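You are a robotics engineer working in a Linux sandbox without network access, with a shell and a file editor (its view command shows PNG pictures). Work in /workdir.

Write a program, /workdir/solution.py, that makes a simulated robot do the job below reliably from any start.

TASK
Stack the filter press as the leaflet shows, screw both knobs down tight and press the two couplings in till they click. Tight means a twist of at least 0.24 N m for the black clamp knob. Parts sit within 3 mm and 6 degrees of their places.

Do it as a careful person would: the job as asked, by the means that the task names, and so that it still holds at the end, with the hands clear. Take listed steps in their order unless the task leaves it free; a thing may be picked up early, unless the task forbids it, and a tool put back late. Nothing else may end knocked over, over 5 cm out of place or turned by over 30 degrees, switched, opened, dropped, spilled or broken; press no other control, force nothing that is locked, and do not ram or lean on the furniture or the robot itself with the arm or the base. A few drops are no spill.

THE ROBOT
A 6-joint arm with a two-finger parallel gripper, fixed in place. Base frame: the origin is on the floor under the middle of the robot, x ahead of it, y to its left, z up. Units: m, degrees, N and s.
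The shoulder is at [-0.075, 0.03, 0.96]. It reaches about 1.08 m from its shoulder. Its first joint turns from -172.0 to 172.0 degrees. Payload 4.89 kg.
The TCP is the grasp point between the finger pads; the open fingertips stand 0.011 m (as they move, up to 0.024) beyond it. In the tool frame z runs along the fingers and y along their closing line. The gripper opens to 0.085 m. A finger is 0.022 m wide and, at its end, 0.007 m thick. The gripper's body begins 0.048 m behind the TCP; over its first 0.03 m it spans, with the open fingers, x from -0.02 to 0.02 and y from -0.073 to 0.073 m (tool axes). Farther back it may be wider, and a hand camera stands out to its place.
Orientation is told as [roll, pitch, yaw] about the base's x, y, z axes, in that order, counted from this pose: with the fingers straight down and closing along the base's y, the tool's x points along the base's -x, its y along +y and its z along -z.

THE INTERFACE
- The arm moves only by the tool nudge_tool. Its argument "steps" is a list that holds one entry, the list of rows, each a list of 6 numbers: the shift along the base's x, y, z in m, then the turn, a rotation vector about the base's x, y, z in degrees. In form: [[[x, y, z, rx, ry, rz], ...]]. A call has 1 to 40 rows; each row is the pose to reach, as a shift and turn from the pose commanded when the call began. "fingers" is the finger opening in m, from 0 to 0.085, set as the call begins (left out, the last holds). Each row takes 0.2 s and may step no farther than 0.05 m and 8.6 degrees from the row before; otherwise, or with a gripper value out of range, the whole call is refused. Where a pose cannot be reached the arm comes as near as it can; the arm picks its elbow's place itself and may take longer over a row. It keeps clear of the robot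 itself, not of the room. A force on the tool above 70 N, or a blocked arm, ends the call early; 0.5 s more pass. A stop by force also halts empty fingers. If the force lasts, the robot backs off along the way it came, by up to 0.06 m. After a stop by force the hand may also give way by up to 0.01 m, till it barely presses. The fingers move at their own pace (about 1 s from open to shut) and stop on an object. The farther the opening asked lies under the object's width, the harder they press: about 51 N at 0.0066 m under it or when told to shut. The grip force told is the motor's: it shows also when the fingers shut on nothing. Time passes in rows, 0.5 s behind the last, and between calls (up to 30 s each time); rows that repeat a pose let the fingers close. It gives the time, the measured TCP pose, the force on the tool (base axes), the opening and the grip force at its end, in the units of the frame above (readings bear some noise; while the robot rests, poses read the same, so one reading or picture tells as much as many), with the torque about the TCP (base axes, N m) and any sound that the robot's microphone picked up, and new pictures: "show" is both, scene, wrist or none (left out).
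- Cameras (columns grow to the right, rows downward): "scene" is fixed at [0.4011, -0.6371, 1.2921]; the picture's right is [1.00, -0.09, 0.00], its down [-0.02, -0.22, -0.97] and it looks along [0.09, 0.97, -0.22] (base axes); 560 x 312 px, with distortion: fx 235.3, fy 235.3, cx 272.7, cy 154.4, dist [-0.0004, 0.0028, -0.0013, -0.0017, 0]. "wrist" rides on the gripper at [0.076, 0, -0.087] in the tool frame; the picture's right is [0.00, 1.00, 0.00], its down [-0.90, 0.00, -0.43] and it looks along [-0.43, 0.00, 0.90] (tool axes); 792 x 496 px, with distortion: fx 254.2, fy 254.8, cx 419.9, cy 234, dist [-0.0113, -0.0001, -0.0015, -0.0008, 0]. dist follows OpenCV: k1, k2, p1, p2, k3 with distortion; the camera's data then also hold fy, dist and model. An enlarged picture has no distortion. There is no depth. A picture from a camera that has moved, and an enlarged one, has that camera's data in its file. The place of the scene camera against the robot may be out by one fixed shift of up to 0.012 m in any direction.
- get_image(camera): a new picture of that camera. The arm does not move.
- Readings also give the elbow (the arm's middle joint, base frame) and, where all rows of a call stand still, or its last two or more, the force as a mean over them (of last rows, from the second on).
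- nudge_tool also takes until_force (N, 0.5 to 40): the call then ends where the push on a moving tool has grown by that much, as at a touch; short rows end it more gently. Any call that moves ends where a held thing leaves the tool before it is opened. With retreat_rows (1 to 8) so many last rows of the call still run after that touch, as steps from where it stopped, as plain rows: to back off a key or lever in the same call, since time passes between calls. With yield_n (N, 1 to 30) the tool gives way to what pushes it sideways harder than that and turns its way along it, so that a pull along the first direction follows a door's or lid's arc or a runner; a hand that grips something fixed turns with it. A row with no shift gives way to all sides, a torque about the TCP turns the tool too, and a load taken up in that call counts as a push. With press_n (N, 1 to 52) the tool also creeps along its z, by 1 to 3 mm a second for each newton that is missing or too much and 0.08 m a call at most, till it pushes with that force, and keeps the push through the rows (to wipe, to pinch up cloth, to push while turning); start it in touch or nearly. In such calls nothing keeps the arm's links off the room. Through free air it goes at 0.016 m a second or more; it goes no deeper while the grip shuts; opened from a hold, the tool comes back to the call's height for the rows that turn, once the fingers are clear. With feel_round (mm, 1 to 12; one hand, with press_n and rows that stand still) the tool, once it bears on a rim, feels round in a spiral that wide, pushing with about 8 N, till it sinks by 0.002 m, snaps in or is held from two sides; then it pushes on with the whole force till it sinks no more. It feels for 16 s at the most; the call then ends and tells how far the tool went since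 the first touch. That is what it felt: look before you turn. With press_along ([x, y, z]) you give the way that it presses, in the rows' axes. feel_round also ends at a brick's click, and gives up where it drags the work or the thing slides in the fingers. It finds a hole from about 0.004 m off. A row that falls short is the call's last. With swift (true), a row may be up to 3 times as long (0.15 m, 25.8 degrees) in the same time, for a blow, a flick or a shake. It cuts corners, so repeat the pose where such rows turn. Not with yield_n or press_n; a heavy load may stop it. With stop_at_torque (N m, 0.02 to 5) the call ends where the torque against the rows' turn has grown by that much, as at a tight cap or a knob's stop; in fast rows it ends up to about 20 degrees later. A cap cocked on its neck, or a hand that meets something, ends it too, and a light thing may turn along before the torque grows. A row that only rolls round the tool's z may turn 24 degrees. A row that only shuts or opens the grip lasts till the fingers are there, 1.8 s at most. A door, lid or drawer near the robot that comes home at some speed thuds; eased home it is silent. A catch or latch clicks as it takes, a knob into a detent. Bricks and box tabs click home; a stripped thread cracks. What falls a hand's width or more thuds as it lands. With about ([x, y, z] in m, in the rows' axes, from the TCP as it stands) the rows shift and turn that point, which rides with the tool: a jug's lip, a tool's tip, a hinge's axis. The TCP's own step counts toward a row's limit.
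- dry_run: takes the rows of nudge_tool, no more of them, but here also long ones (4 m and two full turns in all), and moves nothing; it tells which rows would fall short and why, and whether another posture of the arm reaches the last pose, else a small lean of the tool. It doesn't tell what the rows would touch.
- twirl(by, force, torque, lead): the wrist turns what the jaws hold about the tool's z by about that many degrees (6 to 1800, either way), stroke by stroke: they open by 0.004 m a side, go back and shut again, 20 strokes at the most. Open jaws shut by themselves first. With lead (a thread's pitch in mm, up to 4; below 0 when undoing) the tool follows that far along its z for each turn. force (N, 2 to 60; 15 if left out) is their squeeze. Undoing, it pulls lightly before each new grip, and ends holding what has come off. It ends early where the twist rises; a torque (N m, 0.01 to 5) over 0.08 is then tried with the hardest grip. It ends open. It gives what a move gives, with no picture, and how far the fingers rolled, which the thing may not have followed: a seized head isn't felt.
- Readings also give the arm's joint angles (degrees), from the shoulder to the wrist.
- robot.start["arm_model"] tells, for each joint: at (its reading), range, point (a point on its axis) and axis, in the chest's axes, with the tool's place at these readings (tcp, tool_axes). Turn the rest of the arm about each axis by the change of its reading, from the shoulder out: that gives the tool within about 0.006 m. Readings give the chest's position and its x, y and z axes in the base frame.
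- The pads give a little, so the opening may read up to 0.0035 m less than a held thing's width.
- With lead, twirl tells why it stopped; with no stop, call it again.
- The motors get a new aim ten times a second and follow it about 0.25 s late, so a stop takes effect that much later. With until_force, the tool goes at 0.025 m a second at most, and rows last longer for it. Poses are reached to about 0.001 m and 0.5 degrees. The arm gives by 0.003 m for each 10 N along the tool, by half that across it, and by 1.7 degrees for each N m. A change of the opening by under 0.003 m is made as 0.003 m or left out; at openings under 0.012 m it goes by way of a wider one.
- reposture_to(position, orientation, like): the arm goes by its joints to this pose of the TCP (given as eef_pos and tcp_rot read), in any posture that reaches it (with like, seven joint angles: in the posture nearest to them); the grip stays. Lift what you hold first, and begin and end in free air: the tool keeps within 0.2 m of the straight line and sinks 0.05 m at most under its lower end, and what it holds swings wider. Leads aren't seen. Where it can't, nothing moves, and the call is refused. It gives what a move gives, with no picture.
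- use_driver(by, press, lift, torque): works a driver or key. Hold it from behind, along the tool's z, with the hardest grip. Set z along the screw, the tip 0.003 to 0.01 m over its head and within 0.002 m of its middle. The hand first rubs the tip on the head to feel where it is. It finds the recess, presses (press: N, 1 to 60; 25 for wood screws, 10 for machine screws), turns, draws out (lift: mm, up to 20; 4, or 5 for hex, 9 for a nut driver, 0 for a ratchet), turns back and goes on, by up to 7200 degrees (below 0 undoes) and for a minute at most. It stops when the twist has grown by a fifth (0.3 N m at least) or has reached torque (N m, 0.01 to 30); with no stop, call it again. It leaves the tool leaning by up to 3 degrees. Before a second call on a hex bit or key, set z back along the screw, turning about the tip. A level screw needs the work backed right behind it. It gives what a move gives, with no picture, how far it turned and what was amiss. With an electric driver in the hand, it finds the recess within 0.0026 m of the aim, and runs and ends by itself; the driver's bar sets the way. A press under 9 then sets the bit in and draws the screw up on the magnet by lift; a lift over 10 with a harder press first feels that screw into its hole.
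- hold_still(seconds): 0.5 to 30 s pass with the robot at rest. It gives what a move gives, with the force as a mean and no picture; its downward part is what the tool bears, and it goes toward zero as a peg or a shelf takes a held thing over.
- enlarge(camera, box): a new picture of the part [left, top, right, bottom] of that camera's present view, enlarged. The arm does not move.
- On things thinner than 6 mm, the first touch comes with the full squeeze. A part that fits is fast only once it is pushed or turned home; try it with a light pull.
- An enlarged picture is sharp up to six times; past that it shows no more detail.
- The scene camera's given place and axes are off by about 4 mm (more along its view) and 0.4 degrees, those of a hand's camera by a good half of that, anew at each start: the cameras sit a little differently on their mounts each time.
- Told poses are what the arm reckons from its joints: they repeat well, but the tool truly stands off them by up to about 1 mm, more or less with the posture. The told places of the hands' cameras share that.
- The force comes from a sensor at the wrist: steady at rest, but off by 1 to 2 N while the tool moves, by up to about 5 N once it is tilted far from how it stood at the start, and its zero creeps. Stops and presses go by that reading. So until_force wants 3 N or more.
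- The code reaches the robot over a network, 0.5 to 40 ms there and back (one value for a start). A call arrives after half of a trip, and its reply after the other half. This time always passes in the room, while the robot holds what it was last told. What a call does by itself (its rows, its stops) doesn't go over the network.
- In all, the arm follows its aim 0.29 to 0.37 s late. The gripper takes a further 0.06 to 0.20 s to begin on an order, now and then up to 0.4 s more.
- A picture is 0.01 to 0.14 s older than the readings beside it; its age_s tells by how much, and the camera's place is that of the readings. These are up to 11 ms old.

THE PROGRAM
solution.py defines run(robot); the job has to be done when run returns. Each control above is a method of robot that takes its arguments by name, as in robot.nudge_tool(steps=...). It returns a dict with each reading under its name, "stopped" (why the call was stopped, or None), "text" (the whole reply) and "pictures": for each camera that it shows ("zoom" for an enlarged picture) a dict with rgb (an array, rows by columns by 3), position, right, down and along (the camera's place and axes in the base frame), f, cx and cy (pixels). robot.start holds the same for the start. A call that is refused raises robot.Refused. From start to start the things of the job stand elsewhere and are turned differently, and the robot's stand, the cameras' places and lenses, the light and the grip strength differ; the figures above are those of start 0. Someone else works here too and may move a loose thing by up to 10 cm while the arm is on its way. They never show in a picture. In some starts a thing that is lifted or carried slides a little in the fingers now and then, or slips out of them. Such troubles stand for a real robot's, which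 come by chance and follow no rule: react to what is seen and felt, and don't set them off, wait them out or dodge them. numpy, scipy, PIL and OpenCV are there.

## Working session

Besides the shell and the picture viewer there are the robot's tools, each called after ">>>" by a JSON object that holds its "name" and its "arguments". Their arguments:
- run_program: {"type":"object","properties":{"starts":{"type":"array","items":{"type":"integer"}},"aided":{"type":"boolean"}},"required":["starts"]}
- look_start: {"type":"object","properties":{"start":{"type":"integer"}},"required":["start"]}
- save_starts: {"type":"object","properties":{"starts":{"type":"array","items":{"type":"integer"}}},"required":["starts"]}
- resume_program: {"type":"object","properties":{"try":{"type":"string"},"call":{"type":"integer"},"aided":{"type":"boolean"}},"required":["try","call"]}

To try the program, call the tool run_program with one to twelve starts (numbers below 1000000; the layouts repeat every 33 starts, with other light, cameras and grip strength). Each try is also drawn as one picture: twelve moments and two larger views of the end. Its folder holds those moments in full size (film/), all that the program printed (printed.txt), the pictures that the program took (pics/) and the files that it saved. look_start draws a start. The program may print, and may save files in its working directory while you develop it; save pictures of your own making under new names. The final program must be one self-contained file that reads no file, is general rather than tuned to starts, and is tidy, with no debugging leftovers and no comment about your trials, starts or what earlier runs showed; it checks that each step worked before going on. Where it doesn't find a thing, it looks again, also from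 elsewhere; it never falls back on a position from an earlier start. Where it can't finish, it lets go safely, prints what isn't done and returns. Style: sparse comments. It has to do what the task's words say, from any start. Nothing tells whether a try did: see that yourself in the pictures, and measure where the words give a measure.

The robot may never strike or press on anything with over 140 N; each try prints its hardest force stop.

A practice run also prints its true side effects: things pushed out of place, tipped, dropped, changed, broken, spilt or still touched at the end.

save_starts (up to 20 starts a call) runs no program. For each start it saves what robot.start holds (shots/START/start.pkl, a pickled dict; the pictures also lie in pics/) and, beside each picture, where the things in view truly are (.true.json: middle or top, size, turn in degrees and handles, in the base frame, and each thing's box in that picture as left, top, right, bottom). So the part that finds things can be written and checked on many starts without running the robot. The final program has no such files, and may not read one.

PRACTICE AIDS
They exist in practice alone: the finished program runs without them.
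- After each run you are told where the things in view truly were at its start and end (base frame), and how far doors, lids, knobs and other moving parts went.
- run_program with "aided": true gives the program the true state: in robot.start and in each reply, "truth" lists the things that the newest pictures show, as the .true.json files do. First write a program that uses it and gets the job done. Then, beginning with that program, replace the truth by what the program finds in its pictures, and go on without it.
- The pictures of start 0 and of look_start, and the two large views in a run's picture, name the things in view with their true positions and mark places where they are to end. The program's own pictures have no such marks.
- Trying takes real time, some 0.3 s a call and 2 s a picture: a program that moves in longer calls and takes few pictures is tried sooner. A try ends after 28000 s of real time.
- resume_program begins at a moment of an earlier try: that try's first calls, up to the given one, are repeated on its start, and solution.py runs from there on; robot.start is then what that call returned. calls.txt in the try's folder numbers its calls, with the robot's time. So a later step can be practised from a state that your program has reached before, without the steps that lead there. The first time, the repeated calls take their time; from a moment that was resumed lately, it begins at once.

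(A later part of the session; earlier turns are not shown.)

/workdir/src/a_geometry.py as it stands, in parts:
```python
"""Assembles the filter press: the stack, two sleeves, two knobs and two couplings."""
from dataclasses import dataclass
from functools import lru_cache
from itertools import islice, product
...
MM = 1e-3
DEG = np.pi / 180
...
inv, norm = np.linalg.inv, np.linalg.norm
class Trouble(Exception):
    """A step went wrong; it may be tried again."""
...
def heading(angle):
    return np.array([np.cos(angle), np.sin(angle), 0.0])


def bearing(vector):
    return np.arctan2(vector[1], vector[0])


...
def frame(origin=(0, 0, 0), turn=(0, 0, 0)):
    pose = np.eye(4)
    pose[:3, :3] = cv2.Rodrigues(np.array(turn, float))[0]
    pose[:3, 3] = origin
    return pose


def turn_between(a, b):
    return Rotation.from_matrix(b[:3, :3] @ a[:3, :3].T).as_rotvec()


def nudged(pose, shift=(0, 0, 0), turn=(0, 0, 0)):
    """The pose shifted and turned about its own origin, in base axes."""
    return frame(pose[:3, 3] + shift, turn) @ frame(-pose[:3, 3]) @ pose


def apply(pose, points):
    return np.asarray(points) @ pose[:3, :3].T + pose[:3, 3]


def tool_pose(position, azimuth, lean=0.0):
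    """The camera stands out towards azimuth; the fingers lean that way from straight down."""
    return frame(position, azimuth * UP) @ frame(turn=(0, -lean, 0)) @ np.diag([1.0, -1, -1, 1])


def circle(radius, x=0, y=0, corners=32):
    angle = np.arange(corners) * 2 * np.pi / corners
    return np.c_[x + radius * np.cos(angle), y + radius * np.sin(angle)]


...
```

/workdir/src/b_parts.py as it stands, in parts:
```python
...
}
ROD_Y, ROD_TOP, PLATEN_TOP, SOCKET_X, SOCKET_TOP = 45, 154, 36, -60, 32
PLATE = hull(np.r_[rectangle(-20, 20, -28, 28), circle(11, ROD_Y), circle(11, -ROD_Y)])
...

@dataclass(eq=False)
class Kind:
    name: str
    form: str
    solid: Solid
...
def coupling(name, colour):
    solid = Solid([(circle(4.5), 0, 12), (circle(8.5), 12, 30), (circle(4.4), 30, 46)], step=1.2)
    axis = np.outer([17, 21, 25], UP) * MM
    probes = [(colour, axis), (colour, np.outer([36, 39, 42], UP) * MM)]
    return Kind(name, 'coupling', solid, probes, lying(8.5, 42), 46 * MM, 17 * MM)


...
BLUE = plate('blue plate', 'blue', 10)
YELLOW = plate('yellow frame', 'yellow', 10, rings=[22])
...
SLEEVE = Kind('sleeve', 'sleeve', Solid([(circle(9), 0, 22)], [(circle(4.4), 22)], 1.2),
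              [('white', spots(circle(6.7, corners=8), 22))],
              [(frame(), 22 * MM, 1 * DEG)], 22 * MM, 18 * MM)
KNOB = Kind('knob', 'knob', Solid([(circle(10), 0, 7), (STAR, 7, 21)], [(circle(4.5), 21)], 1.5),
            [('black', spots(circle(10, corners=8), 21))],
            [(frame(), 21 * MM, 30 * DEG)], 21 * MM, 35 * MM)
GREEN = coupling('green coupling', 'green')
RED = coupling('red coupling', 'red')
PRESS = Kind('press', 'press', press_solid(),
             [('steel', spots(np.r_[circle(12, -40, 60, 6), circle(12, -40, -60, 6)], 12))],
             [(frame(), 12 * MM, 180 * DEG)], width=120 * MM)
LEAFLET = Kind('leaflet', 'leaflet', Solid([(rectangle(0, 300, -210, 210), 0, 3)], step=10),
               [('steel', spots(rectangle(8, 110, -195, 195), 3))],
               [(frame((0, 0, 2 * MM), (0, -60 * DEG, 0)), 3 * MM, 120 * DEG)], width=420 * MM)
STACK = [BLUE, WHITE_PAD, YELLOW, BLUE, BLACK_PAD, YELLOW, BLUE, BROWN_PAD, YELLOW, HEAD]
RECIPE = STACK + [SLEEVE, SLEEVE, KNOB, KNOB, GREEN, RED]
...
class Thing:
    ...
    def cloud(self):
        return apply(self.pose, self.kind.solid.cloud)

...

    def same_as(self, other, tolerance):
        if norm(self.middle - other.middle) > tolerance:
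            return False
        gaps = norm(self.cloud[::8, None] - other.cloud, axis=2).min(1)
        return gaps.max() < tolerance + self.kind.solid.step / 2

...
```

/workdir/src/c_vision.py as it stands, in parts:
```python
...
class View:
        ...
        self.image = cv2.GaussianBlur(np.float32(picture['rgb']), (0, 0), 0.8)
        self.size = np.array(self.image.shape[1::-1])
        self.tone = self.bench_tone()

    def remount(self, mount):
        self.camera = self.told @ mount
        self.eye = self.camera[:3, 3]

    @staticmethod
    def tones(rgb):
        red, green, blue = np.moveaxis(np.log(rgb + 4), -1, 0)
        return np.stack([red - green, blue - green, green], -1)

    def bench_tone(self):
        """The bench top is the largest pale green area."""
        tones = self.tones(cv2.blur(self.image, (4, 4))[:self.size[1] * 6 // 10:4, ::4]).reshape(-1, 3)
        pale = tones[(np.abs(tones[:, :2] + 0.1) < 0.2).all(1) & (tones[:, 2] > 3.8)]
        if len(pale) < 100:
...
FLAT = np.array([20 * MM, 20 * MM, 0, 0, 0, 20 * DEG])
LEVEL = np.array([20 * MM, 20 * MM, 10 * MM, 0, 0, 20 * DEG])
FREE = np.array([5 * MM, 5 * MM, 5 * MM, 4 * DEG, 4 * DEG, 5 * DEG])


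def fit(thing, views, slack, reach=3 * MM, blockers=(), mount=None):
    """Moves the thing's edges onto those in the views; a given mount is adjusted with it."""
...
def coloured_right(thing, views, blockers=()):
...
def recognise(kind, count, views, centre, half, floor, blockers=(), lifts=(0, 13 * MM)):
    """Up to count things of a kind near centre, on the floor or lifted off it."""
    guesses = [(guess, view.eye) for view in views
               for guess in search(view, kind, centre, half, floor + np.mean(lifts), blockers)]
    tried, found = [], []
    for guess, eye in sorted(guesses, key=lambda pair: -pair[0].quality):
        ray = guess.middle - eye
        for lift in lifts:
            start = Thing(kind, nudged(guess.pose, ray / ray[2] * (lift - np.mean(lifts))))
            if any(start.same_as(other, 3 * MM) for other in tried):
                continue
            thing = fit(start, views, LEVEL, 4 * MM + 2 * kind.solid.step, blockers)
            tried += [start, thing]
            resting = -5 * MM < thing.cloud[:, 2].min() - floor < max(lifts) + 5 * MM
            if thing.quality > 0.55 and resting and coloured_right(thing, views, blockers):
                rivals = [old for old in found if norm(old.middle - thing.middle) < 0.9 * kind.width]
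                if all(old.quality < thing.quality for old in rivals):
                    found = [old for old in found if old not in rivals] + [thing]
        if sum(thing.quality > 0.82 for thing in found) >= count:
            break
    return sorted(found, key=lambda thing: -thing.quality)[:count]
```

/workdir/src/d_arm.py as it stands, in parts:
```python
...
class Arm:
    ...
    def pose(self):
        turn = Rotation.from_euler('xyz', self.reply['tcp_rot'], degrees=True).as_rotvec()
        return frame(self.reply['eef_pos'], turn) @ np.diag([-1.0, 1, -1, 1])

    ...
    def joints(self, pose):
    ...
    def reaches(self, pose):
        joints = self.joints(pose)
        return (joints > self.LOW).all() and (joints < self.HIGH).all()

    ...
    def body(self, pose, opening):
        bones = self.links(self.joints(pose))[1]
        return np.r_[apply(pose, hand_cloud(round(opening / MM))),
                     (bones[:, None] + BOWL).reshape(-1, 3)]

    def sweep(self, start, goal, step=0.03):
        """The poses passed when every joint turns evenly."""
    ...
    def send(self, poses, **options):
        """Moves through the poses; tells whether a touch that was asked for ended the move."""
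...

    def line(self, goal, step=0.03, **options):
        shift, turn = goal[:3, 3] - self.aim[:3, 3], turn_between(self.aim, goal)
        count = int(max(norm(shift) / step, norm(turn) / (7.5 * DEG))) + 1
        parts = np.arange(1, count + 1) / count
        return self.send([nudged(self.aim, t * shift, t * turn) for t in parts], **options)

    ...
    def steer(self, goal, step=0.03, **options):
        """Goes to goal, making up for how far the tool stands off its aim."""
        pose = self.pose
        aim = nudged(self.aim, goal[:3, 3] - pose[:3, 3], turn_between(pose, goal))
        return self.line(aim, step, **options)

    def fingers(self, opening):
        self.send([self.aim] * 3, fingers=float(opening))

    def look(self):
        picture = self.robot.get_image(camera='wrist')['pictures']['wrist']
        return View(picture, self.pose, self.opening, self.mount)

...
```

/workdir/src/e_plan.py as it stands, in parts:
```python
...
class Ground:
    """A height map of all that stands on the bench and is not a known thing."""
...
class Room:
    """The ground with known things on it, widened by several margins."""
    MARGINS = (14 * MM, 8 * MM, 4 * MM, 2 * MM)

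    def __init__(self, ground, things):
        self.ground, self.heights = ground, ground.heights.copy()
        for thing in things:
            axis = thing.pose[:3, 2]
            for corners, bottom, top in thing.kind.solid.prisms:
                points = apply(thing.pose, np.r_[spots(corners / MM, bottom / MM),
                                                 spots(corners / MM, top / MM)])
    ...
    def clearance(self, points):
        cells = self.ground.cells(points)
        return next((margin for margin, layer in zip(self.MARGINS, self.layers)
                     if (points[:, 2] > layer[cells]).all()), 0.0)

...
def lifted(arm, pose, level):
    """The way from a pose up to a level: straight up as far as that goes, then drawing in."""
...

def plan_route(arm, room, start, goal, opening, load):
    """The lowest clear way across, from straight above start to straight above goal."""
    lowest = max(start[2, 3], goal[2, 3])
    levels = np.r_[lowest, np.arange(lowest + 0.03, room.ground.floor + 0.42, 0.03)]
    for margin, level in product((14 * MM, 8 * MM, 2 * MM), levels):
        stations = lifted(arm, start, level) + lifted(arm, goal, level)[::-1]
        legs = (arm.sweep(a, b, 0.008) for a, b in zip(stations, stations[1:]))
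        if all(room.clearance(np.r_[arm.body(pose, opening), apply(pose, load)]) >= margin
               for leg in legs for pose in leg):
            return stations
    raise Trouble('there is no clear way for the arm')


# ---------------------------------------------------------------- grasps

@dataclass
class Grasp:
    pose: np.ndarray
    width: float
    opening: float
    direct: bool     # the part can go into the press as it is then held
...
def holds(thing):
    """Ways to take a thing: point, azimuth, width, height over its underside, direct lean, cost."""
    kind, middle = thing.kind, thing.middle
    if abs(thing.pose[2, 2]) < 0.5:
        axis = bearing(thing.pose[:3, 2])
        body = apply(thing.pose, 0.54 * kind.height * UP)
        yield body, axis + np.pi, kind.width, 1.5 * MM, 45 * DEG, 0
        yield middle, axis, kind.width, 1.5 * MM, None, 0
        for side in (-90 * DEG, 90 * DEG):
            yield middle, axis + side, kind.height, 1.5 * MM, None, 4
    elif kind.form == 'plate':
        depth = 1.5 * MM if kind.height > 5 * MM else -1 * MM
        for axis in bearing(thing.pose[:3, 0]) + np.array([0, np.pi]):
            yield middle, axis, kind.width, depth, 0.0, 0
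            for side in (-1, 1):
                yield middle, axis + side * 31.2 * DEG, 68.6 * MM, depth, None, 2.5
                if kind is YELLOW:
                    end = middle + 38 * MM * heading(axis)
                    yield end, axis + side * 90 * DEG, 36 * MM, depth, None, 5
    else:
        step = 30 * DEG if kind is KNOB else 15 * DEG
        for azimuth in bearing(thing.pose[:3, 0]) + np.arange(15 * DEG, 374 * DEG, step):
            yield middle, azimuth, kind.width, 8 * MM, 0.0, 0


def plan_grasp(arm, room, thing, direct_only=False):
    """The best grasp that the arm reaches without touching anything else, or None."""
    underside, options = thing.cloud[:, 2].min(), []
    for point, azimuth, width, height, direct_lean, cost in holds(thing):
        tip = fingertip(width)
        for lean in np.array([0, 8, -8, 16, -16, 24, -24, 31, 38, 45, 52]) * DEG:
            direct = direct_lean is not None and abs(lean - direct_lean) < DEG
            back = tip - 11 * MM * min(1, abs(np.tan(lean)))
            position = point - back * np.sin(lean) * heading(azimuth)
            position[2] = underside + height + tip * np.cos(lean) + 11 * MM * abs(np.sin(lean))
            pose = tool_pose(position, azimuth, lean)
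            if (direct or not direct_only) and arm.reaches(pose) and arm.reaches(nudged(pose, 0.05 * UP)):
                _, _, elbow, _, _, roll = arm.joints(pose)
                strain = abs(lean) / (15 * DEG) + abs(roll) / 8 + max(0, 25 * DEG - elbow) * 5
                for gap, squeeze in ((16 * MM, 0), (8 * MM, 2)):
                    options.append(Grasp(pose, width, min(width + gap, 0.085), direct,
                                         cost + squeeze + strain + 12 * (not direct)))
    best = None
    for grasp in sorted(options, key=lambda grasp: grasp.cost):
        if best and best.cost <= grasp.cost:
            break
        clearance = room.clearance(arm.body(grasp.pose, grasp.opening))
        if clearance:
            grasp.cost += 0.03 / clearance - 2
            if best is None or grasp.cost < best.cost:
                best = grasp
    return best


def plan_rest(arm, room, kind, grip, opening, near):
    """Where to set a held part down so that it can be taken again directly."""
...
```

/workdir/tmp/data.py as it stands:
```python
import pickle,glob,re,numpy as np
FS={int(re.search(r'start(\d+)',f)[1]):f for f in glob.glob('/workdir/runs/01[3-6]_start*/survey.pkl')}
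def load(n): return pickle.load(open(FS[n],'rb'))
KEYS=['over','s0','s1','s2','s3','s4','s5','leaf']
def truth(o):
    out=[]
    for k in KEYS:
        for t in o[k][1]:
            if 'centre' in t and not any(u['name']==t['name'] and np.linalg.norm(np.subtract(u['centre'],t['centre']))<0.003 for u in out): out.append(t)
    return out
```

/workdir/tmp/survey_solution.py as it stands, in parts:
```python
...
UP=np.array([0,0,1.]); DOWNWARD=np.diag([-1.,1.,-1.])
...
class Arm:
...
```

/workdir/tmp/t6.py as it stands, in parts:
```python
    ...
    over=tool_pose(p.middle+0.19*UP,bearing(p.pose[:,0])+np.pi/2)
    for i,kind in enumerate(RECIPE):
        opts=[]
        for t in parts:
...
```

View /workdir/tmp/m.png

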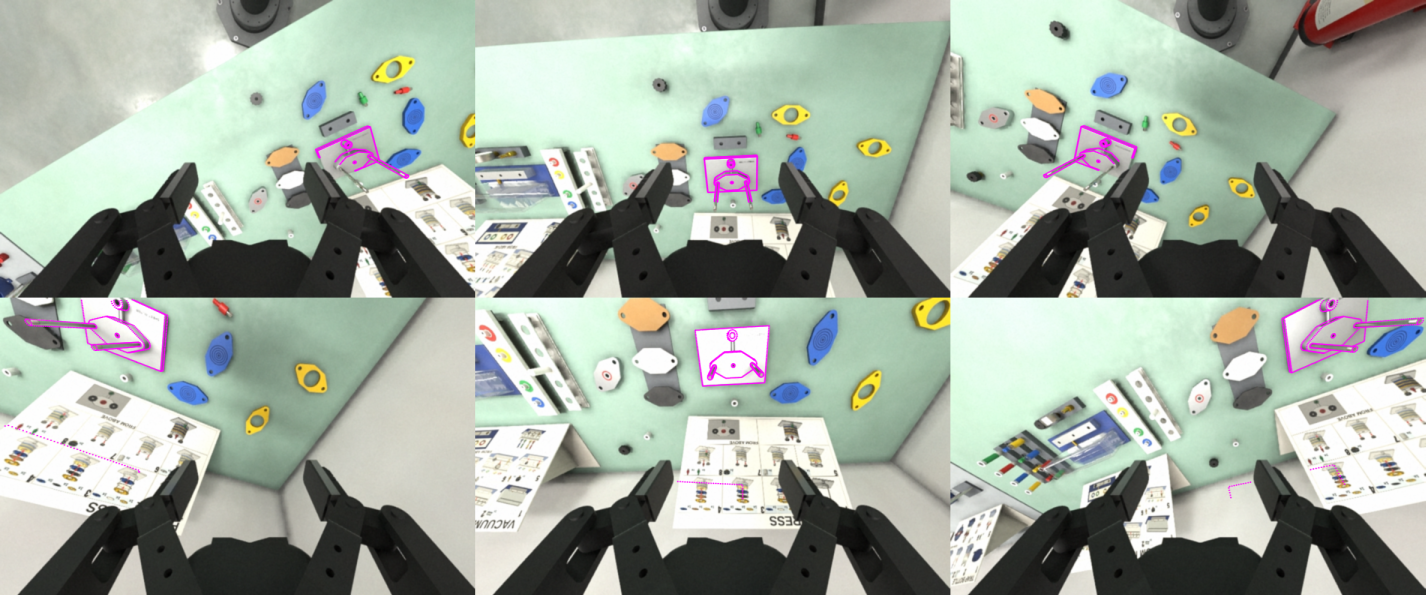

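```bash
cd /workdir; python3 - <<'E'
s=open('src/c_vision.py').read()
s=s.replace("""            resting = -5 * MM < thing.cloud[:, 2].min() - floor < max(lifts) + 5 * MM
""","""            play = 4 * MM + kind.solid.step
            resting = -play < thing.cloud[:, 2].min() - floor < max(lifts) + play
""")
open('src/c_vision.py','w').write(s)
s=open('src/e_plan.py').read()
s=s.replace("MARGINS = (14 * MM, 8 * MM, 4 * MM, 2 * MM)","MARGINS = (14 * MM, 8 * MM, 4 * MM, 2 * MM, 0.9 * MM)")
s=s.replace("product((14 * MM, 8 * MM, 2 * MM), levels)","product(Room.MARGINS, levels)")
s=s.replace("""            for side in (-1, 1):
                yield middle, axis + side * 31.2 * DEG, 68.6 * MM, depth, None, 2.5
""","""            for side in (-1, 1):
                across = axis + side * 31.2 * DEG
                for shift in (0, -8 * MM, 8 * MM):
                    point = middle + shift * heading(across)
                    yield point, across, 68.6 * MM, depth, None, 2.5 + 100 * abs(shift)
""")
s=s.replace("""        step = 30 * DEG if kind is KNOB else 15 * DEG
        for azimuth in bearing(thing.pose[:3, 0]) + np.arange(15 * DEG, 374 * DEG, step):
            yield middle, azimuth, kind.width, 8 * MM, 0.0, 0
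""","""        for i in range(24):
            on_a_point = kind is KNOB and i % 2 == 0
            azimuth = bearing(thing.pose[:3, 0]) + i * 15 * DEG
            yield middle, azimuth, kind.width, 8 * MM, 0.0, 4 * on_a_point
""")
s=s.replace("np.array([0, 8, -8, 16, -16, 24, -24, 31, 38, 45, 52]) * DEG","np.arange(-30, 56, 3.75) * DEG")
open('src/e_plan.py','w').write(s)
s=open('tmp/t6.py').read()
s=s.replace("""    for i,kind in enumerate(RECIPE):
        opts=[]""","""    for t in list(parts):
        if norm(t.middle-p.middle)<0.2:
            late=plan_grasp(arm,Room(g,[p,L]+S[:RECIPE.index(t.kind)]),t); room=Room(g,[p,L]+[u for u in parts if u is not t]); gr=plan_grasp(arm,room,t)
            if gr and (not late or late.cost>gr.cost+5):
                grip=inv(gr.pose)@t.pose; hover=nudged(gr.pose,0.04*UP); q=plan_rest(arm,room,t.kind,grip,gr.opening,hover); t.pose=q
                line+=f" EARLY {t.kind.name}({np.degrees(np.arccos(-gr.pose[2,2]))*np.sign(gr.pose[2,0]):.0f},w{gr.width*1e3:.0f},c{room.clearance(arm.body(gr.pose,gr.opening))*1e3:.0f})"
    for i,kind in enumerate(RECIPE):
        opts=[]""")
open('tmp/t6.py','w').write(s)
E
rm tmp/scene11.pkl; export OMP_NUM_THREADS=1; (timeout 560 python3 tmp/t6.py $(seq 1 16) > tmp/o1 2>&1 &  timeout 560 python3 tmp/t6.py $(seq 17 32) > tmp/o2 2>&1; wait); cat tmp/o1 tmp/o2 | sed 's/,c14//g; s/,z[67])/)/g'
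```

```text
1 18 0.68  knob(49,w35,d25) green(45,w17,c4) red(-4,w17,d3,z13) t 0 1 5
2 18 0.76  green(0,w17,d1) t 0 1 5
3 18 0.73  EARLY red coupling(8,w17) blue(-11,w56,d16,z12) yellow(-30,w56,d24) t 0 1 4
4 18 0.74  yellow(-15,w56,d19) knob(-8,w35,d16) green(0,w17,d3) red(0,w17,d2) t 0 1 4
5 18 0.70  EARLY sleeve(-4,w18) black(-19,w56,d33,z10) blue(-23,w56,d23) head(11,w56,d3) sleeve(38,w18,d31,z10) green(-4,w17,d2) red(-8,w46,d7) t 0 1 5
6 18 0.71  blue(-8,w69,c4,d19,z12) yellow(-19,w56,d20) sleeve(-23,w18,c8,d20) knob(38,w35,d26,z10) t 0 1 5
7 18 0.77  blue(0,w56,c4) head(-11,w69,d12) green(0,w17,d5) t 0 1 4
8 18 0.69  yellow(-11,w69,d15) green(0,w17,d1) red(0,w17,d2) t 0 1 4
9 18 0.71  yellow(-15,w56,d18) knob(41,w35,d28) green(0,w17,d1) t 0 1 4
10 18 0.64  yellow(-23,w69,d19) knob(0,w35,c4) green(0,w17,d3) red(0,w17,d3) t 0 1 4
11 18 0.68  sleeve(-19,w18,d22,z8) knob(49,w35,c2,d29) t 24 1 4
12 18 0.73  sleeve(-4,w18,d19,z13) knob(-15,w35,c8,d20) red(0,w17,c8,d13,z13) t 0 1 5
13 18 0.73  blue(0,w56,c2) yellow(-8,w56,d23) green(0,w17,d3) t 0 1 4
14 18 0.74  yellow(-11,w69,d16) yellow(-30,w36,d23) sleeve(-23,w18,c8,d18) knob(-15,w35,d18) t 0 1 4
15 18 0.75  green(-4,w46,d4) red(38,w17,c8,d3,z10) t 0 1 5
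16 18 0.75  sleeve(-15,w18,d26) sleeve(-30,w18,d29,z11) knob(-4,w35,d15) red(0,w17,d1) t 0 1 4
17 18 0.70  EARLY red coupling(8,w17) yellow(-23,w56,d22) t 0 1 4
18 18 0.74  blue(0,w56,c4) yellow(-15,w69,d12) knob(-15,w35,d20) green(0,w17,c8,d10,z13) t 0 1 4
19 18 0.64  black(-19,w56,c8,d30,z13) yellow(-11,w56,d17) head(23,w56,d10) sleeve(41,w18,d30,z10) knob(-15,w35,d18) green(0,w17,d2) red(-15,w17,c4,d4) t 0 1 5
20 18 0.72  yellow(-23,w36,d25) knob(-15,w35,d19) green(0,w17,d4) t 0 1 4
21 18 0.70  yellow(0,w56,c2) yellow(-30,w56,d24) knob(-26,w35,d24) t 0 1 4
22 18 0.68  brown(0,w56,c4) yellow(-8,w56,d14) knob(-15,w35,d18) green(0,w17,d3) t 0 1 4
23 18 0.80  yellow(38,w69,d20) head(-26,w69,c8,d4) knob(0,w35,c4) t 0 1 5
24 18 0.75  blue(0,w56,c4) yellow(-19,w56,c8,d17,z12) knob(-11,w35,d18) knob(-19,w35,d22) green(0,w17,d3) t 0 1 4
25 18 0.76  black(0,w56,c4) knob(-15,w35,d18) red(0,w17,d9) t 0 1 4
26 18 0.78  yellow(-30,w56,d18) sleeve(38,w18,d26) green(0,w17,d12) red(0,w17,d1) t 0 1 4
27 18 0.73  blue(-30,w69,c1,d23,z9) yellow(-8,w56,d16) knob(49,w35,d27,z10) t 0 1 4
28 18 0.74  sleeve(-11,w18,d17) red(19,w17,c4,d21) t 0 1 5
29 18 0.65  yellow(23,w56,c8,d22,z27) knob(-8,w35,d16) red(45,w17,c4) t 0 1 5
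30 18 0.73  sleeve(-23,w18,d22) green(0,w17,d2) t 0 1 5
31 18 0.65  EARLY green coupling(4,w17,c8) yellow(-15,w56,d17) knob(-26,w35,d24) green(0,w17,d3) red(-23,w46,d19) t 0 1 5
32 18 0.76  sleeve(0,w18,c4) knob(-19,w35,d22) red(45,w17,c4) t 0 1 5
```

```bash
cd /workdir; cat tmp/t4.py tmp/t5.py | cut -c1-260; cat solution.py | cut -c1-200 | head -60; ls runs; ls runs/009_start2 | head; grep -n "" runs/011_start2/calls.txt | tail -12 | cut -c1-220
```

```text
import sys; sys.path.insert(0,'tmp')
from S import *
M={}
for n in range(1,33):
    o=load(n); T=[t for t in truth(o) if t['name'] in NAMES]
    vs=[viewof(o,k) for k in ['s0','s1','s2','s3','s4','s5']]; m=frame()
    th=[Thing(NAMES[t['name']],frame(np.array(t['centre'])-UP*t['size'][2]/2,UP*t['yaw']*DEG)) for t in T if NAMES[t['name']] in(BLUE,YELLOW,BROWN_PAD)]
    # mount from single-view displacements with the truth held
    A=[];B=[]
    for t in th:
        for v in vs:
            if not v.sees(t.cloud).all(): continue
            F=search(v,t.kind,t.middle,0.09,t.pose[2,3]); F=[f for f in F if norm(f.middle-t.middle)<0.02]
            if not F: continue
            u=fit(F[0],[v],FLAT,4*MM)
            if u.quality<0.8: continue
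            P=t.middle[None]; px=v.project(P); J=[]
            for i in range(6):
                d=np.eye(6)[i]*1e-5; v.remount(frame(d[:3],d[3:])); J.append((v.project(P)-px)[0]/1e-5)
            v.remount(frame()); A.append(np.array(J).T); B.append((v.project(u.middle[None])-px)[0])
    A=np.vstack(A);B=np.concatenate(B); x=np.linalg.lstsq(A,B,rcond=None)[0]; p=o['s0'][0]
    M[n]=frame(x[:3],x[3:]); pickle.dump(M,open("tmp/mounts.pkl","wb"))
import sys; sys.path.insert(0,'tmp')
from S import *
ims=[]
for n in (4,16):
    o=load(n); T=[t for t in truth(o) if t['name'] in NAMES]
    vs=[cview(o,k,n) for k in ['s0','s1','s2','s3','s4','s5']]
    p=recognise(PRESS,vs[1:2],np.mean([t['centre'] for t in T],0),0.2,0.74,lifts=(0,))[0]
    g=[x for x in search(vs[3],LEAFLET,apply(p.pose,[0.2,0,0]),0.3,0.74,[p]) if apply(inv(p.pose),x.pose[:3,3])[0]<0.2][0]
    for slack in (LEVEL,FLAT):
      for reach in (0.024,0.012,0.006):
        u=fit(g,vs,slack,reach,[p]); print(n,reach,round(u.quality,2),(u.pose[:3,3]-g.pose[:3,3])*1e3,turn_between(g.pose,u.pose)/DEG)
    ims.append(np.hstack([overlay(vs[3],[g],1),overlay(vs[4],[u],1)]))
cv2.imwrite('tmp/m.png',np.vstack(ims)[...,::-1])
import numpy as np, cv2, pickle
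from scipy.spatial.transform import Rotation
UP=np.array([0,0,1.]); DOWNWARD=np.diag([-1.,1.,-1.])
def unit(v): return v/np.linalg.norm(v)
def turn(v): return cv2.Rodrigues(np.asarray(v,float))[0]
def heading(a): return np.array([np.cos(a),np.sin(a),0.])
def tool_axes(yaw,pitch=0.): return turn([0,0,yaw])@turn([0,pitch,0])@DOWNWARD
class Arm:
    def __init__(s,robot):
        s.robot=robot; s.last=robot.start; m=robot.start['arm_model']
        P,A=np.array(m['point']),np.array(m['axis'])
        s.hub=np.array(robot.start['chest position'])+P[0]
        s.upper=np.linalg.norm(np.cross(P[3]-P[1],A[1])); s.fore=np.linalg.norm(np.cross(P[4]-P[3],A[1]))
        s.side=(P[5]-P[0])@A[1]; s.wrist=abs((P[6]-P[5])@A[5]); s.hand=(m['tcp']-P[5])@A[6]
        s.sync()
    def pose(s): return np.array(s.last['eef_pos'],float),Rotation.from_euler('xyz',s.last['tcp_rot'],degrees=True).as_matrix()@DOWNWARD
    def sync(s): s.p,s.R=s.pose()
    def posture(s,p,z):
        w=p-s.hand*z-s.hub; a=np.arctan2(w[1],w[0])-np.arcsin(min(1,s.side/np.hypot(w[0],w[1])))
        n=heading(a+np.pi/2); u=unit(np.cross(z,n)); return w-s.wrist*u-s.side*n,u,n
    def roll(s,p,R):
        u=s.posture(p,R[:,2])[1]; return np.arctan2(u@R[:,1],-u@R[:,0])
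    def line(s,p0,R0,p1,R1,step=0.045):
        r0,r1=s.roll(p0,R0),s.roll(p1,R1); n=max(1,int(np.ceil(np.linalg.norm(p1-p0)/step)))
        while True:
            out=[]
            for t in np.arange(1,n+1)/n:
                p=p0+t*(p1-p0); z=unit((1-t)*R0[:,2]+t*R1[:,2]); x=turn(z*(r0+t*(r1-r0)))@-s.posture(p,z)[1]
                out.append((p,np.stack([x,np.cross(z,x),z],1)))
            Rs=[R0]+[R for _,R in out]
            worst=max(np.degrees(Rotation.from_matrix(b@a.T).magnitude()) for a,b in zip(Rs,Rs[1:]))
            if worst<8.2: return out
            n=int(np.ceil(n*worst/8))
    def move(s,*goals,step=0.045,**kw):
        poses=[]; p,R=s.p,s.R
        for q,Q in goals:
            q=np.array(q,float); poses+=s.line(p,R,q,Q,step); p,R=q,Q
        poses.append(poses[-1])
        while poses:
            rows=[]
            for p,R in poses[:40]:
                rv=Rotation.from_matrix(R@s.R.T).as_rotvec(degrees=True)
                if np.linalg.norm(rv)>165: break
                rows.append([*map(float,p-s.p),*map(float,rv)])
            end=poses[len(rows)-1]; poses=poses[len(rows):]
            s.last=s.robot.nudge_tool(steps=[rows],**{k:v for k,v in kw.items() if k!='show' or not poses})
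            if s.last['stopped']: print(s.last['stopped']); s.sync(); break
            s.p,s.R=end
        return s.last
class Kin:
    def __init__(s,start):
        m=start['arm_model']; P,A=np.array(m['point']),np.array(m['axis'])
        s.hub=np.array(start['chest position'])+P[0]
        s.upper=np.linalg.norm(np.cross(P[3]-P[1],A[1])); s.fore=np.linalg.norm(np.cross(P[4]-P[3],A[1]))
        s.side=(P[5]-P[0])@A[1]; s.wrist=abs((P[6]-P[5])@A[5]); s.hand=(m['tcp']-P[5])@A[6]
    def ik(s,p,R):
        z=R[:,2]; w=p-s.hand*z-s.hub; a=np.arctan2(w[1],w[0])-np.arcsin(min(1,s.side/np.hypot(w[0],w[1])))
        r,n=heading(a),heading(a+np.pi/2); u=unit(np.cross(z,n)); v=w-s.wrist*u
        x,y=v@r,v[2]; c=(x*x+y*y-s.upper**2-s.fore**2)/(2*s.upper*s.fore)
        if abs(c)>1: return None
002_start1
004_start2
005_start2
006_start2
007_start2
008_start2
009_start2
010_start2
011_start2
012_start2
013_start11
013_start17
014_start0
014_start1
014_start10
014_start2
014_start3
014_start4
014_start5
014_start6
014_start7
014_start8
014_start9
015_start12
015_start13
015_start14
015_start15
015_start16
015_start18
015_start19
015_start20
015_start21
015_start22
016_start23
016_start24
016_start25
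016_start26
016_start27
016_start28
016_start29
016_start30
016_start31
016_start32
017_start0
018_start16
calls.txt
film
film.png
pics
printed.txt
solution.py
250:250 803.3 s nudge_tool
251:251 805.2 s nudge_tool
252:252 807.5 s nudge_tool
253:253 809.8 s nudge_tool
254:254 812.1 s nudge_tool
255:255 814.5 s nudge_tool
256:256 815.6 s nudge_tool
257:257 816.6 s nudge_tool
258:258 818.4 s nudge_tool
259:259 819.5 s nudge_tool
260:260 821.6 s nudge_tool
261:261 821.6 s enlarge
```

```bash
cd /workdir; cat tmp/survey_solution.py | tail -45 | cut -c1-220; python3 - <<'E'
import sys; sys.path.insert(0,'tmp')
from S import *
class R: pass
for n in range(1,33,3):
    o=load(n); r=R(); r.start=o['start']; a=Arm(r); print(n,a.hub,a.pose[:3,3],np.degrees(a.joints(a.pose)).round(1),o['start']['joint angles'])
E
```

```text
        u=s.posture(p,R[:,2])[1]; return np.arctan2(u@R[:,1],-u@R[:,0])
    def line(s,p0,R0,p1,R1,step=0.045):
        r0,r1=s.roll(p0,R0),s.roll(p1,R1); n=max(1,int(np.ceil(np.linalg.norm(p1-p0)/step)))
        while True:
            out=[]
            for t in np.arange(1,n+1)/n:
                p=p0+t*(p1-p0); z=unit((1-t)*R0[:,2]+t*R1[:,2]); x=turn(z*(r0+t*(r1-r0)))@-s.posture(p,z)[1]
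                out.append((p,np.stack([x,np.cross(z,x),z],1)))
            Rs=[R0]+[R for _,R in out]
            worst=max(np.degrees(Rotation.from_matrix(b@a.T).magnitude()) for a,b in zip(Rs,Rs[1:]))
            if worst<8.2: return out
            n=int(np.ceil(n*worst/8))
    def move(s,*goals,step=0.045,**kw):
        poses=[]; p,R=s.p,s.R
        for q,Q in goals:
            q=np.array(q,float); poses+=s.line(p,R,q,Q,step); p,R=q,Q
        poses.append(poses[-1])
        while poses:
            rows=[]
            for p,R in poses[:40]:
                rv=Rotation.from_matrix(R@s.R.T).as_rotvec(degrees=True)
                if np.linalg.norm(rv)>165: break
                rows.append([*map(float,p-s.p),*map(float,rv)])
            end=poses[len(rows)-1]; poses=poses[len(rows):]
            s.last=s.robot.nudge_tool(steps=[rows],**{k:v for k,v in kw.items() if k!='show' or not poses})
            if s.last['stopped']: print(s.last['stopped']); s.sync(); break
            s.p,s.R=end
        return s.last
def run(robot):
    a=Arm(robot); out={'start':robot.start}; D=np.radians
    def shot(name,p,R,**kw):
        r=a.move((p,R),show='wrist',**kw); out[name]=(r['pictures']['wrist'],r['truth'],r['eef_pos'],r['tcp_rot'],r['joint angles'])
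        e=a.roll(*a.pose())*180/np.pi-r['joint angles'][6]
        if abs(e)>1: print('roll error',e)
    hub=a.hub*[1,1,0]
    a.move((np.r_[a.p[:2],1.2],a.R))
    shot('over',hub+0.5*heading(D(10))+1.27*UP,tool_axes(D(10),D(-8)))
    w=[t for t in robot.start['truth']+out['over'][1] if 'white filter' in t['name']][0]
    f=D(w['yaw']+90); c=np.r_[w['centre'][:2],0]+0.177*heading(f+np.pi/2)
    az=np.arctan2(c[1],c[0]-0.06); rc=np.linalg.norm(c-hub)
    for i,(da,r,pi) in enumerate([(-24,0.52,8),(0,0.52,8),(27,0.52,8),(25,0.76,-8),(0,0.76,-8),(-22,0.76,-8)]):
        b=az+D(da); shot(f's{i}',hub+r*heading(b)+1.1*UP,tool_axes(b,D(pi)))
    shot('leaf',c+0.0*heading(f)+1.1*UP,tool_axes(f,D(-50)))
    out['leafz']=robot.enlarge(camera='wrist',box=[235,30,605,262])['pictures']['zoom']
    pickle.dump(out,open('survey.pkl','wb'))
1 [0.06 0.   0.96] [0.5607 0.0029 1.0396] [-15.2   0.6 104.7 105.3  90.  -15.2] [-15.2, 0.6, 0.0, 104.7, 105.3, 90.0, -15.2]
4 [0.06   0.     0.9599] [0.3665 0.3491 1.0554] [ 31.9  -5.1 107.7 102.6  90.   32. ] [32.0, -5.1, 0.0, 107.8, 102.7, 90.0, 32.0]
7 [ 0.0599 -0.0001  0.9599] [ 0.4015 -0.4413  1.0055] [-66.1   9.8  99.8 109.6  90.  -66.2] [-66.2, 9.8, 0.0, 99.8, 109.6, 90.0, -66.3]
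10 [0.0601 0.0001 0.96  ] [0.55   0.1069 1.0548] [ -3.2   0.2 102.8 103.   90.   -3.3] [-3.2, 0.2, 0.0, 102.8, 103.0, 90.0, -3.2]
13 [0.0599 0.     0.9601] [0.4598 0.4308 0.9924] [ 34.   14.3  96.2 110.5  90.   34. ] [34.0, 14.3, 0.0, 96.2, 110.5, 90.0, 33.9]
16 [ 0.0598 -0.0002  0.9599] [0.5561 0.0047 0.991 ] [-15.1   2.2 110.5 112.7  90.  -15.1] [-15.1, 2.2, 0.0, 110.6, 112.8, 90.0, -15.2]
19 [ 0.0599 -0.0001  0.9599] [0.5587 0.0466 1.0225] [-10.2   1.3 106.6 107.9  90.  -10.2] [-10.2, 1.3, 0.0, 106.6, 107.9, 90.0, -10.2]
22 [ 0.0601 -0.0002  0.9599] [0.3825 0.2365 1.0214] [ 16.7 -13.5 119.8 106.2  90.   16.7] [16.7, -13.5, 0.0, 119.8, 106.2, 90.0, 16.7]
25 [0.06   0.0001 0.96  ] [0.3717 0.2491 1.0579] [ 19.1 -14.9 115.3 100.3  90.1  19.1] [19.1, -15.0, 0.0, 115.3, 100.4, 90.1, 19.1]
28 [0.0599 0.     0.96  ] [0.5323 0.1163 1.0108] [ -2.2  -0.1 109.7 109.5  90.   -2.1] [-2.2, -0.1, 0.0, 109.7, 109.4, 90.0, -2.1]
31 [ 0.0603 -0.0001  0.9601] [0.4902 0.3989 1.0145] [ 29.7  13.2  94.2 107.4  90.   29.7] [29.6, 13.2, 0.0, 94.2, 107.4, 90.0, 29.6]
```

```bash
cd /workdir; python3 - <<'E'
s=open('src/a_geometry.py').read()
s=s.replace("from dataclasses import dataclass\n","from copy import copy\nfrom dataclasses import dataclass\n")
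open('src/a_geometry.py','w').write(s)

s=open('src/b_parts.py').read()
s=s.replace("ROD_Y, ROD_TOP, PLATEN_TOP, SOCKET_X, SOCKET_TOP = 45, 154, 36, -60, 32","ROD_Y, ROD_TOP, PLATEN_TOP, SOCKET_X, SOCKET_TOP, STEM = 45, 154, 36, -60, 32, 12")
s=s.replace("[(circle(4.5), 0, 12), (circle(8.5), 12, 30),","[(circle(4.5), 0, STEM), (circle(8.5), STEM, 30),")
s=s.replace("""

@dataclass(eq=False)
class Thing:""","""

def seat_in_press(step):
    kind = RECIPE[step]
    level = PLATEN_TOP * MM + sum(part.height for part in STACK[:step])
    if kind.form == 'plate':
        return frame(level * UP, 90 * DEG * UP)
    if kind is GREEN:
        return frame(np.array([SOCKET_X, 0, SOCKET_TOP - STEM]) * MM)
    if kind is RED:
        return frame((level - STEM * MM) * UP)
    return frame((0, (-1) ** step * ROD_Y * MM, level + SLEEVE.height * (kind is KNOB)))


@dataclass(eq=False)
class Thing:""")
s=s.replace("""    def same_as(self""","""    def carried(self, pose):
        return Thing(self.kind, pose @ self.pose, self.quality)

    def same_as(self""")
open('src/b_parts.py','w').write(s)

s=open('src/c_vision.py').read()
s=s.replace("""    @staticmethod
    def tones""","""    def in_tool_axes(self):
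        view = copy(self)
        view.tool, view.told = frame(), inv(self.tool) @ self.told
        view.remount(inv(self.told) @ self.camera)
        return view

    @staticmethod
    def tones""")
s=s.replace("FREE = np.array([5 * MM, 5 * MM, 5 * MM, 4 * DEG, 4 * DEG, 5 * DEG])","FREE = np.array([5 * MM, 5 * MM, 5 * MM, 4 * DEG, 4 * DEG, 5 * DEG])\nHELD = np.array([5 * MM, 1 * MM, 5 * MM, 1 * DEG, 8 * DEG, 1.5 * DEG])")
s=s.replace("""    tried, found = [], []
""","""    tried, found, slack = [], [], LEVEL if len(views) > 1 else FLAT
""").replace("thing = fit(start, views, LEVEL, 4","thing = fit(start, views, slack, 4")
open('src/c_vision.py','w').write(s)

s=open('src/d_arm.py').read()
s=s.replace("""    def line(self, goal""","""    def follow(self, stations):
        poses = []
        for start, goal in zip([self.aim] + stations, stations):
            if not np.allclose(start, goal):
                poses += self.sweep(start, goal) + [goal]
        self.send(poses or [self.aim])

    def line(self, goal""")
open('src/d_arm.py','w').write(s)

s=open('src/e_plan.py').read()
a=s.index("def plan_route"); b=s.index("# ---------------------------------------------------------------- grasps")
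s=s[:a]+'''def plan_route(arm, room, start, goal, opening, load):
    """The lowest clear way across, from straight above start to straight above goal."""
    def clearance(pose):
        return room.clearance(np.r_[arm.body(pose, opening), apply(pose, load)])

    def clear(stations, margin):
        return all(clearance(pose) >= margin for a, b in zip(stations, stations[1:])
                   for pose in arm.sweep(a, b, 0.008))

    lowest = max(start[2, 3], goal[2, 3])
    levels = np.r_[lowest, np.arange(lowest + 0.03, room.ground.floor + 0.42, 0.03)]
    for margin, level in product(Room.MARGINS, levels):
        up, down = lifted(arm, start, level), lifted(arm, goal, level)[::-1]
        if (clear([up[-1], down[0]], margin) and clear(up, min(margin, clearance(start)))
                and clear(down, min(margin, clearance(goal)))):
            return up + down + [goal]
    raise Trouble('there is no clear way for the arm')


'''+s[b:]
open('src/e_plan.py','w').write(s)
E
cat > src/f_job.py <<'E'
# ---------------------------------------------------------------- the job

WIDE_OPEN = 0.085
HOVER = 0.05
TIGHTENING = 0.42    # N m, with a reserve over the 0.24 asked for
PITCH = 1.25         # mm


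class Job:
    def __init__(self, robot):
        self.robot, self.arm = robot, Arm(robot)
        self.floor = 0.74    # a first guess at the bench's height; calibrate() measures it
        self.press = self.ground = None
        self.leaflets, self.loose = [], []
        self.held = None     # the part in the fingers, in tool axes
        self.step = 0

    # ------------------------------------------------------------ what is where

    def seat(self, step):
        return Thing(RECIPE[step], self.press.pose @ seat_in_press(step))

    def assembly(self, steps=None):
        return [self.press] + [self.seat(i) for i in range(self.step if steps is None else steps)]

    def room(self, without=None):
        loose = [thing for thing in self.loose if thing is not without]
        return Room(self.ground, self.assembly() + self.leaflets + loose)

    def outlook(self, azimuth, radius, height, lean):
        position = self.arm.hub * [1, 1, 0] + radius * heading(azimuth) + (self.floor + height) * UP
        return tool_pose(position, azimuth + np.pi, lean)

    def look_from(self, pose):
        self.arm.follow(lifted(self.arm, self.arm.aim, pose[2, 3]) + [pose])
        return self.arm.look()

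    def find_press(self):
        for azimuth, lean in np.array([(10, -8), (25, 0), (-10, 0), (-35, -8), (45, -8)]) * DEG:
            view = self.look_from(self.outlook(azimuth, 0.5, 0.53, lean))
            centre = self.arm.hub + 0.75 * heading(azimuth)
            for press in recognise(PRESS, 1, [view], centre, 0.65, self.floor, lifts=(0,)):
                self.press = press
                return view
        raise Trouble('the press is not in sight')

    def calibrate(self):
        """Looks at one plate from all round to learn how the camera sits and how high the bench is."""
        arm = self.arm
        arm.mount = frame()
        view = self.find_press()
        plates = [plate for kind in (BLUE, YELLOW)
                  for plate in recognise(kind, 3, [view], self.press.middle, 0.5, self.floor, lifts=(0,))
                  if norm(plate.middle - self.press.middle) > 0.15]
        if not plates:
            raise Trouble('no plate is in sight')
        plate = min(plates, key=lambda plate: abs(norm(plate.middle - arm.hub) - 0.68))
        towards, views = bearing(arm.hub - plate.middle), []
        for turn, lean, distance in ((0, 0, 0.2), (45, 0, 0.09), (135, 0, 0.09), (135, 0, 0.2),
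                                     (90, -25, 0.17), (0, -30, 0.15), (0, 20, 0.15), (-90, -25, 0.17),
                                     (-135, 0, 0.2), (-135, 0, 0.09), (-45, 0, 0.09)):
            pose = tool_pose(plate.middle, towards + turn * DEG, lean * DEG) @ frame((-0.025, 0, -distance))
            if arm.reaches(pose):
                views.append(arm.zoom(self.look_from(pose), plate.cloud))
                plate = fit(plate, views, LEVEL, 10 * MM, mount=arm.mount if len(views) > 1 else None)
        if plate.quality < 0.75 or len(views) < 7:
            raise Trouble('the views of the plate do not agree')
        self.floor = plate.pose[2, 3]

    def survey(self):
        self.arm.fingers(WIDE_OPEN)
        azimuth = bearing(self.press.middle - self.arm.hub)
        views = [self.look_from(self.outlook(azimuth + turn * DEG, radius, 0.36, lean * DEG))
                 for turn, radius, lean in ((-24, 0.52, 8), (0, 0.52, 8), (27, 0.52, 8),
                                            (25, 0.76, -8), (0, 0.76, -8), (-22, 0.76, -8))]
        found = recognise(PRESS, 1, views, self.press.middle, 0.25, self.floor, lifts=(0,))
        if not found:
            self.find_press()
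            raise Trouble('the press is not where it was')
        self.press = found[0]
        self.press.pose[2, 3] = self.floor
        assembly, behind = self.assembly(), apply(self.press.pose, (0.2, 0, 0))
        self.leaflets = recognise(LEAFLET, 1, views, behind, 0.3, self.floor, assembly, lifts=(0,))
        standing, left = assembly + self.leaflets, RECIPE[self.step:]
        self.loose = [thing for kind in dict.fromkeys(left) for thing in
                      recognise(kind, left.count(kind), views, self.press.middle, 0.55, self.floor, standing)]
        self.ground = Ground(views, standing + self.loose, self.press.middle, self.floor, self.arm.hub)

    def measure(self, thing, view, slack, blockers, reach=3 * MM):
        """Fits a thing in an enlarged picture; None if it is not about where it was thought to be."""
        zoom = self.arm.zoom(view, thing.cloud)
        thing = fit(thing, [zoom], slack, reach, blockers)
        return thing if thing.quality > 0.55 and coloured_right(thing, [view], blockers) else None

    def measure_press(self, view):
        blockers = self.assembly()[1:] + ([self.held.carried(view.tool)] if self.held else [])
        press = self.measure(self.press, view, FLAT, blockers, 5 * MM)
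        if not press:
            raise Trouble('the press is not where it was')
        self.press = press

    def measure_held(self):
        view = self.arm.look()
        zoom = self.arm.zoom(view, self.held.carried(view.tool).cloud).in_tool_axes()
        held = max((fit(self.held, [zoom], HELD, reach) for reach in (2 * MM, 7 * MM)),
                   key=lambda thing: thing.quality)
        if held.quality < 0.5:
            raise Trouble(f'the {held.kind.name} is not in the fingers as it should be')
        self.held = held

    # ------------------------------------------------------------ taking and putting down

    def travel(self, goal):
        load = self.held.cloud if self.held else np.zeros((0, 3))
        self.arm.follow(plan_route(self.arm, self.room(), self.arm.aim, goal, self.arm.opening, load))

    def lower(self, goal, force=6):
        """Goes down to goal, feeling its way; tells by how much a touch stopped it short."""
        touched = self.arm.steer(goal, 5 * MM, until_force=force)
        return self.arm.pose[2, 3] - goal[2, 3] if touched else 0.0

    def choose(self, kind):
        options = [(plan_grasp(self.arm, self.room(thing), thing), thing)
                   for thing in self.loose if thing.kind is kind]
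        if not any(grasp for grasp, _ in options):
            raise Trouble(f'no {kind.name} is in sight and within reach')
        return min((option for option in options if option[0]), key=lambda option: option[0].cost)[1]

    def pick_up(self, thing):
        """Takes a loose part; tells whether it can go into the press as it is now held."""
        arm, room, kind = self.arm, self.room(thing), thing.kind
        grasp = plan_grasp(arm, room, thing)
        for _ in range(3):
            arm.fingers(grasp.opening)
            self.travel(nudged(grasp.pose, HOVER * UP))
            seen = self.measure(thing, arm.look(), FLAT, self.assembly(), 5 * MM)
            if not seen:
                raise Trouble(f'the {kind.name} is not where it was')
            thing.pose, before = seen.pose, grasp
            grasp = plan_grasp(arm, room, thing)
            if not grasp:
                raise Trouble(f'the {kind.name} is out of reach')
            if norm(turn_between(before.pose, grasp.pose)) < 10 * DEG:
                break
        self.loose.remove(thing)

    def run(self):
        pass
E
```

```text
(no output)
```

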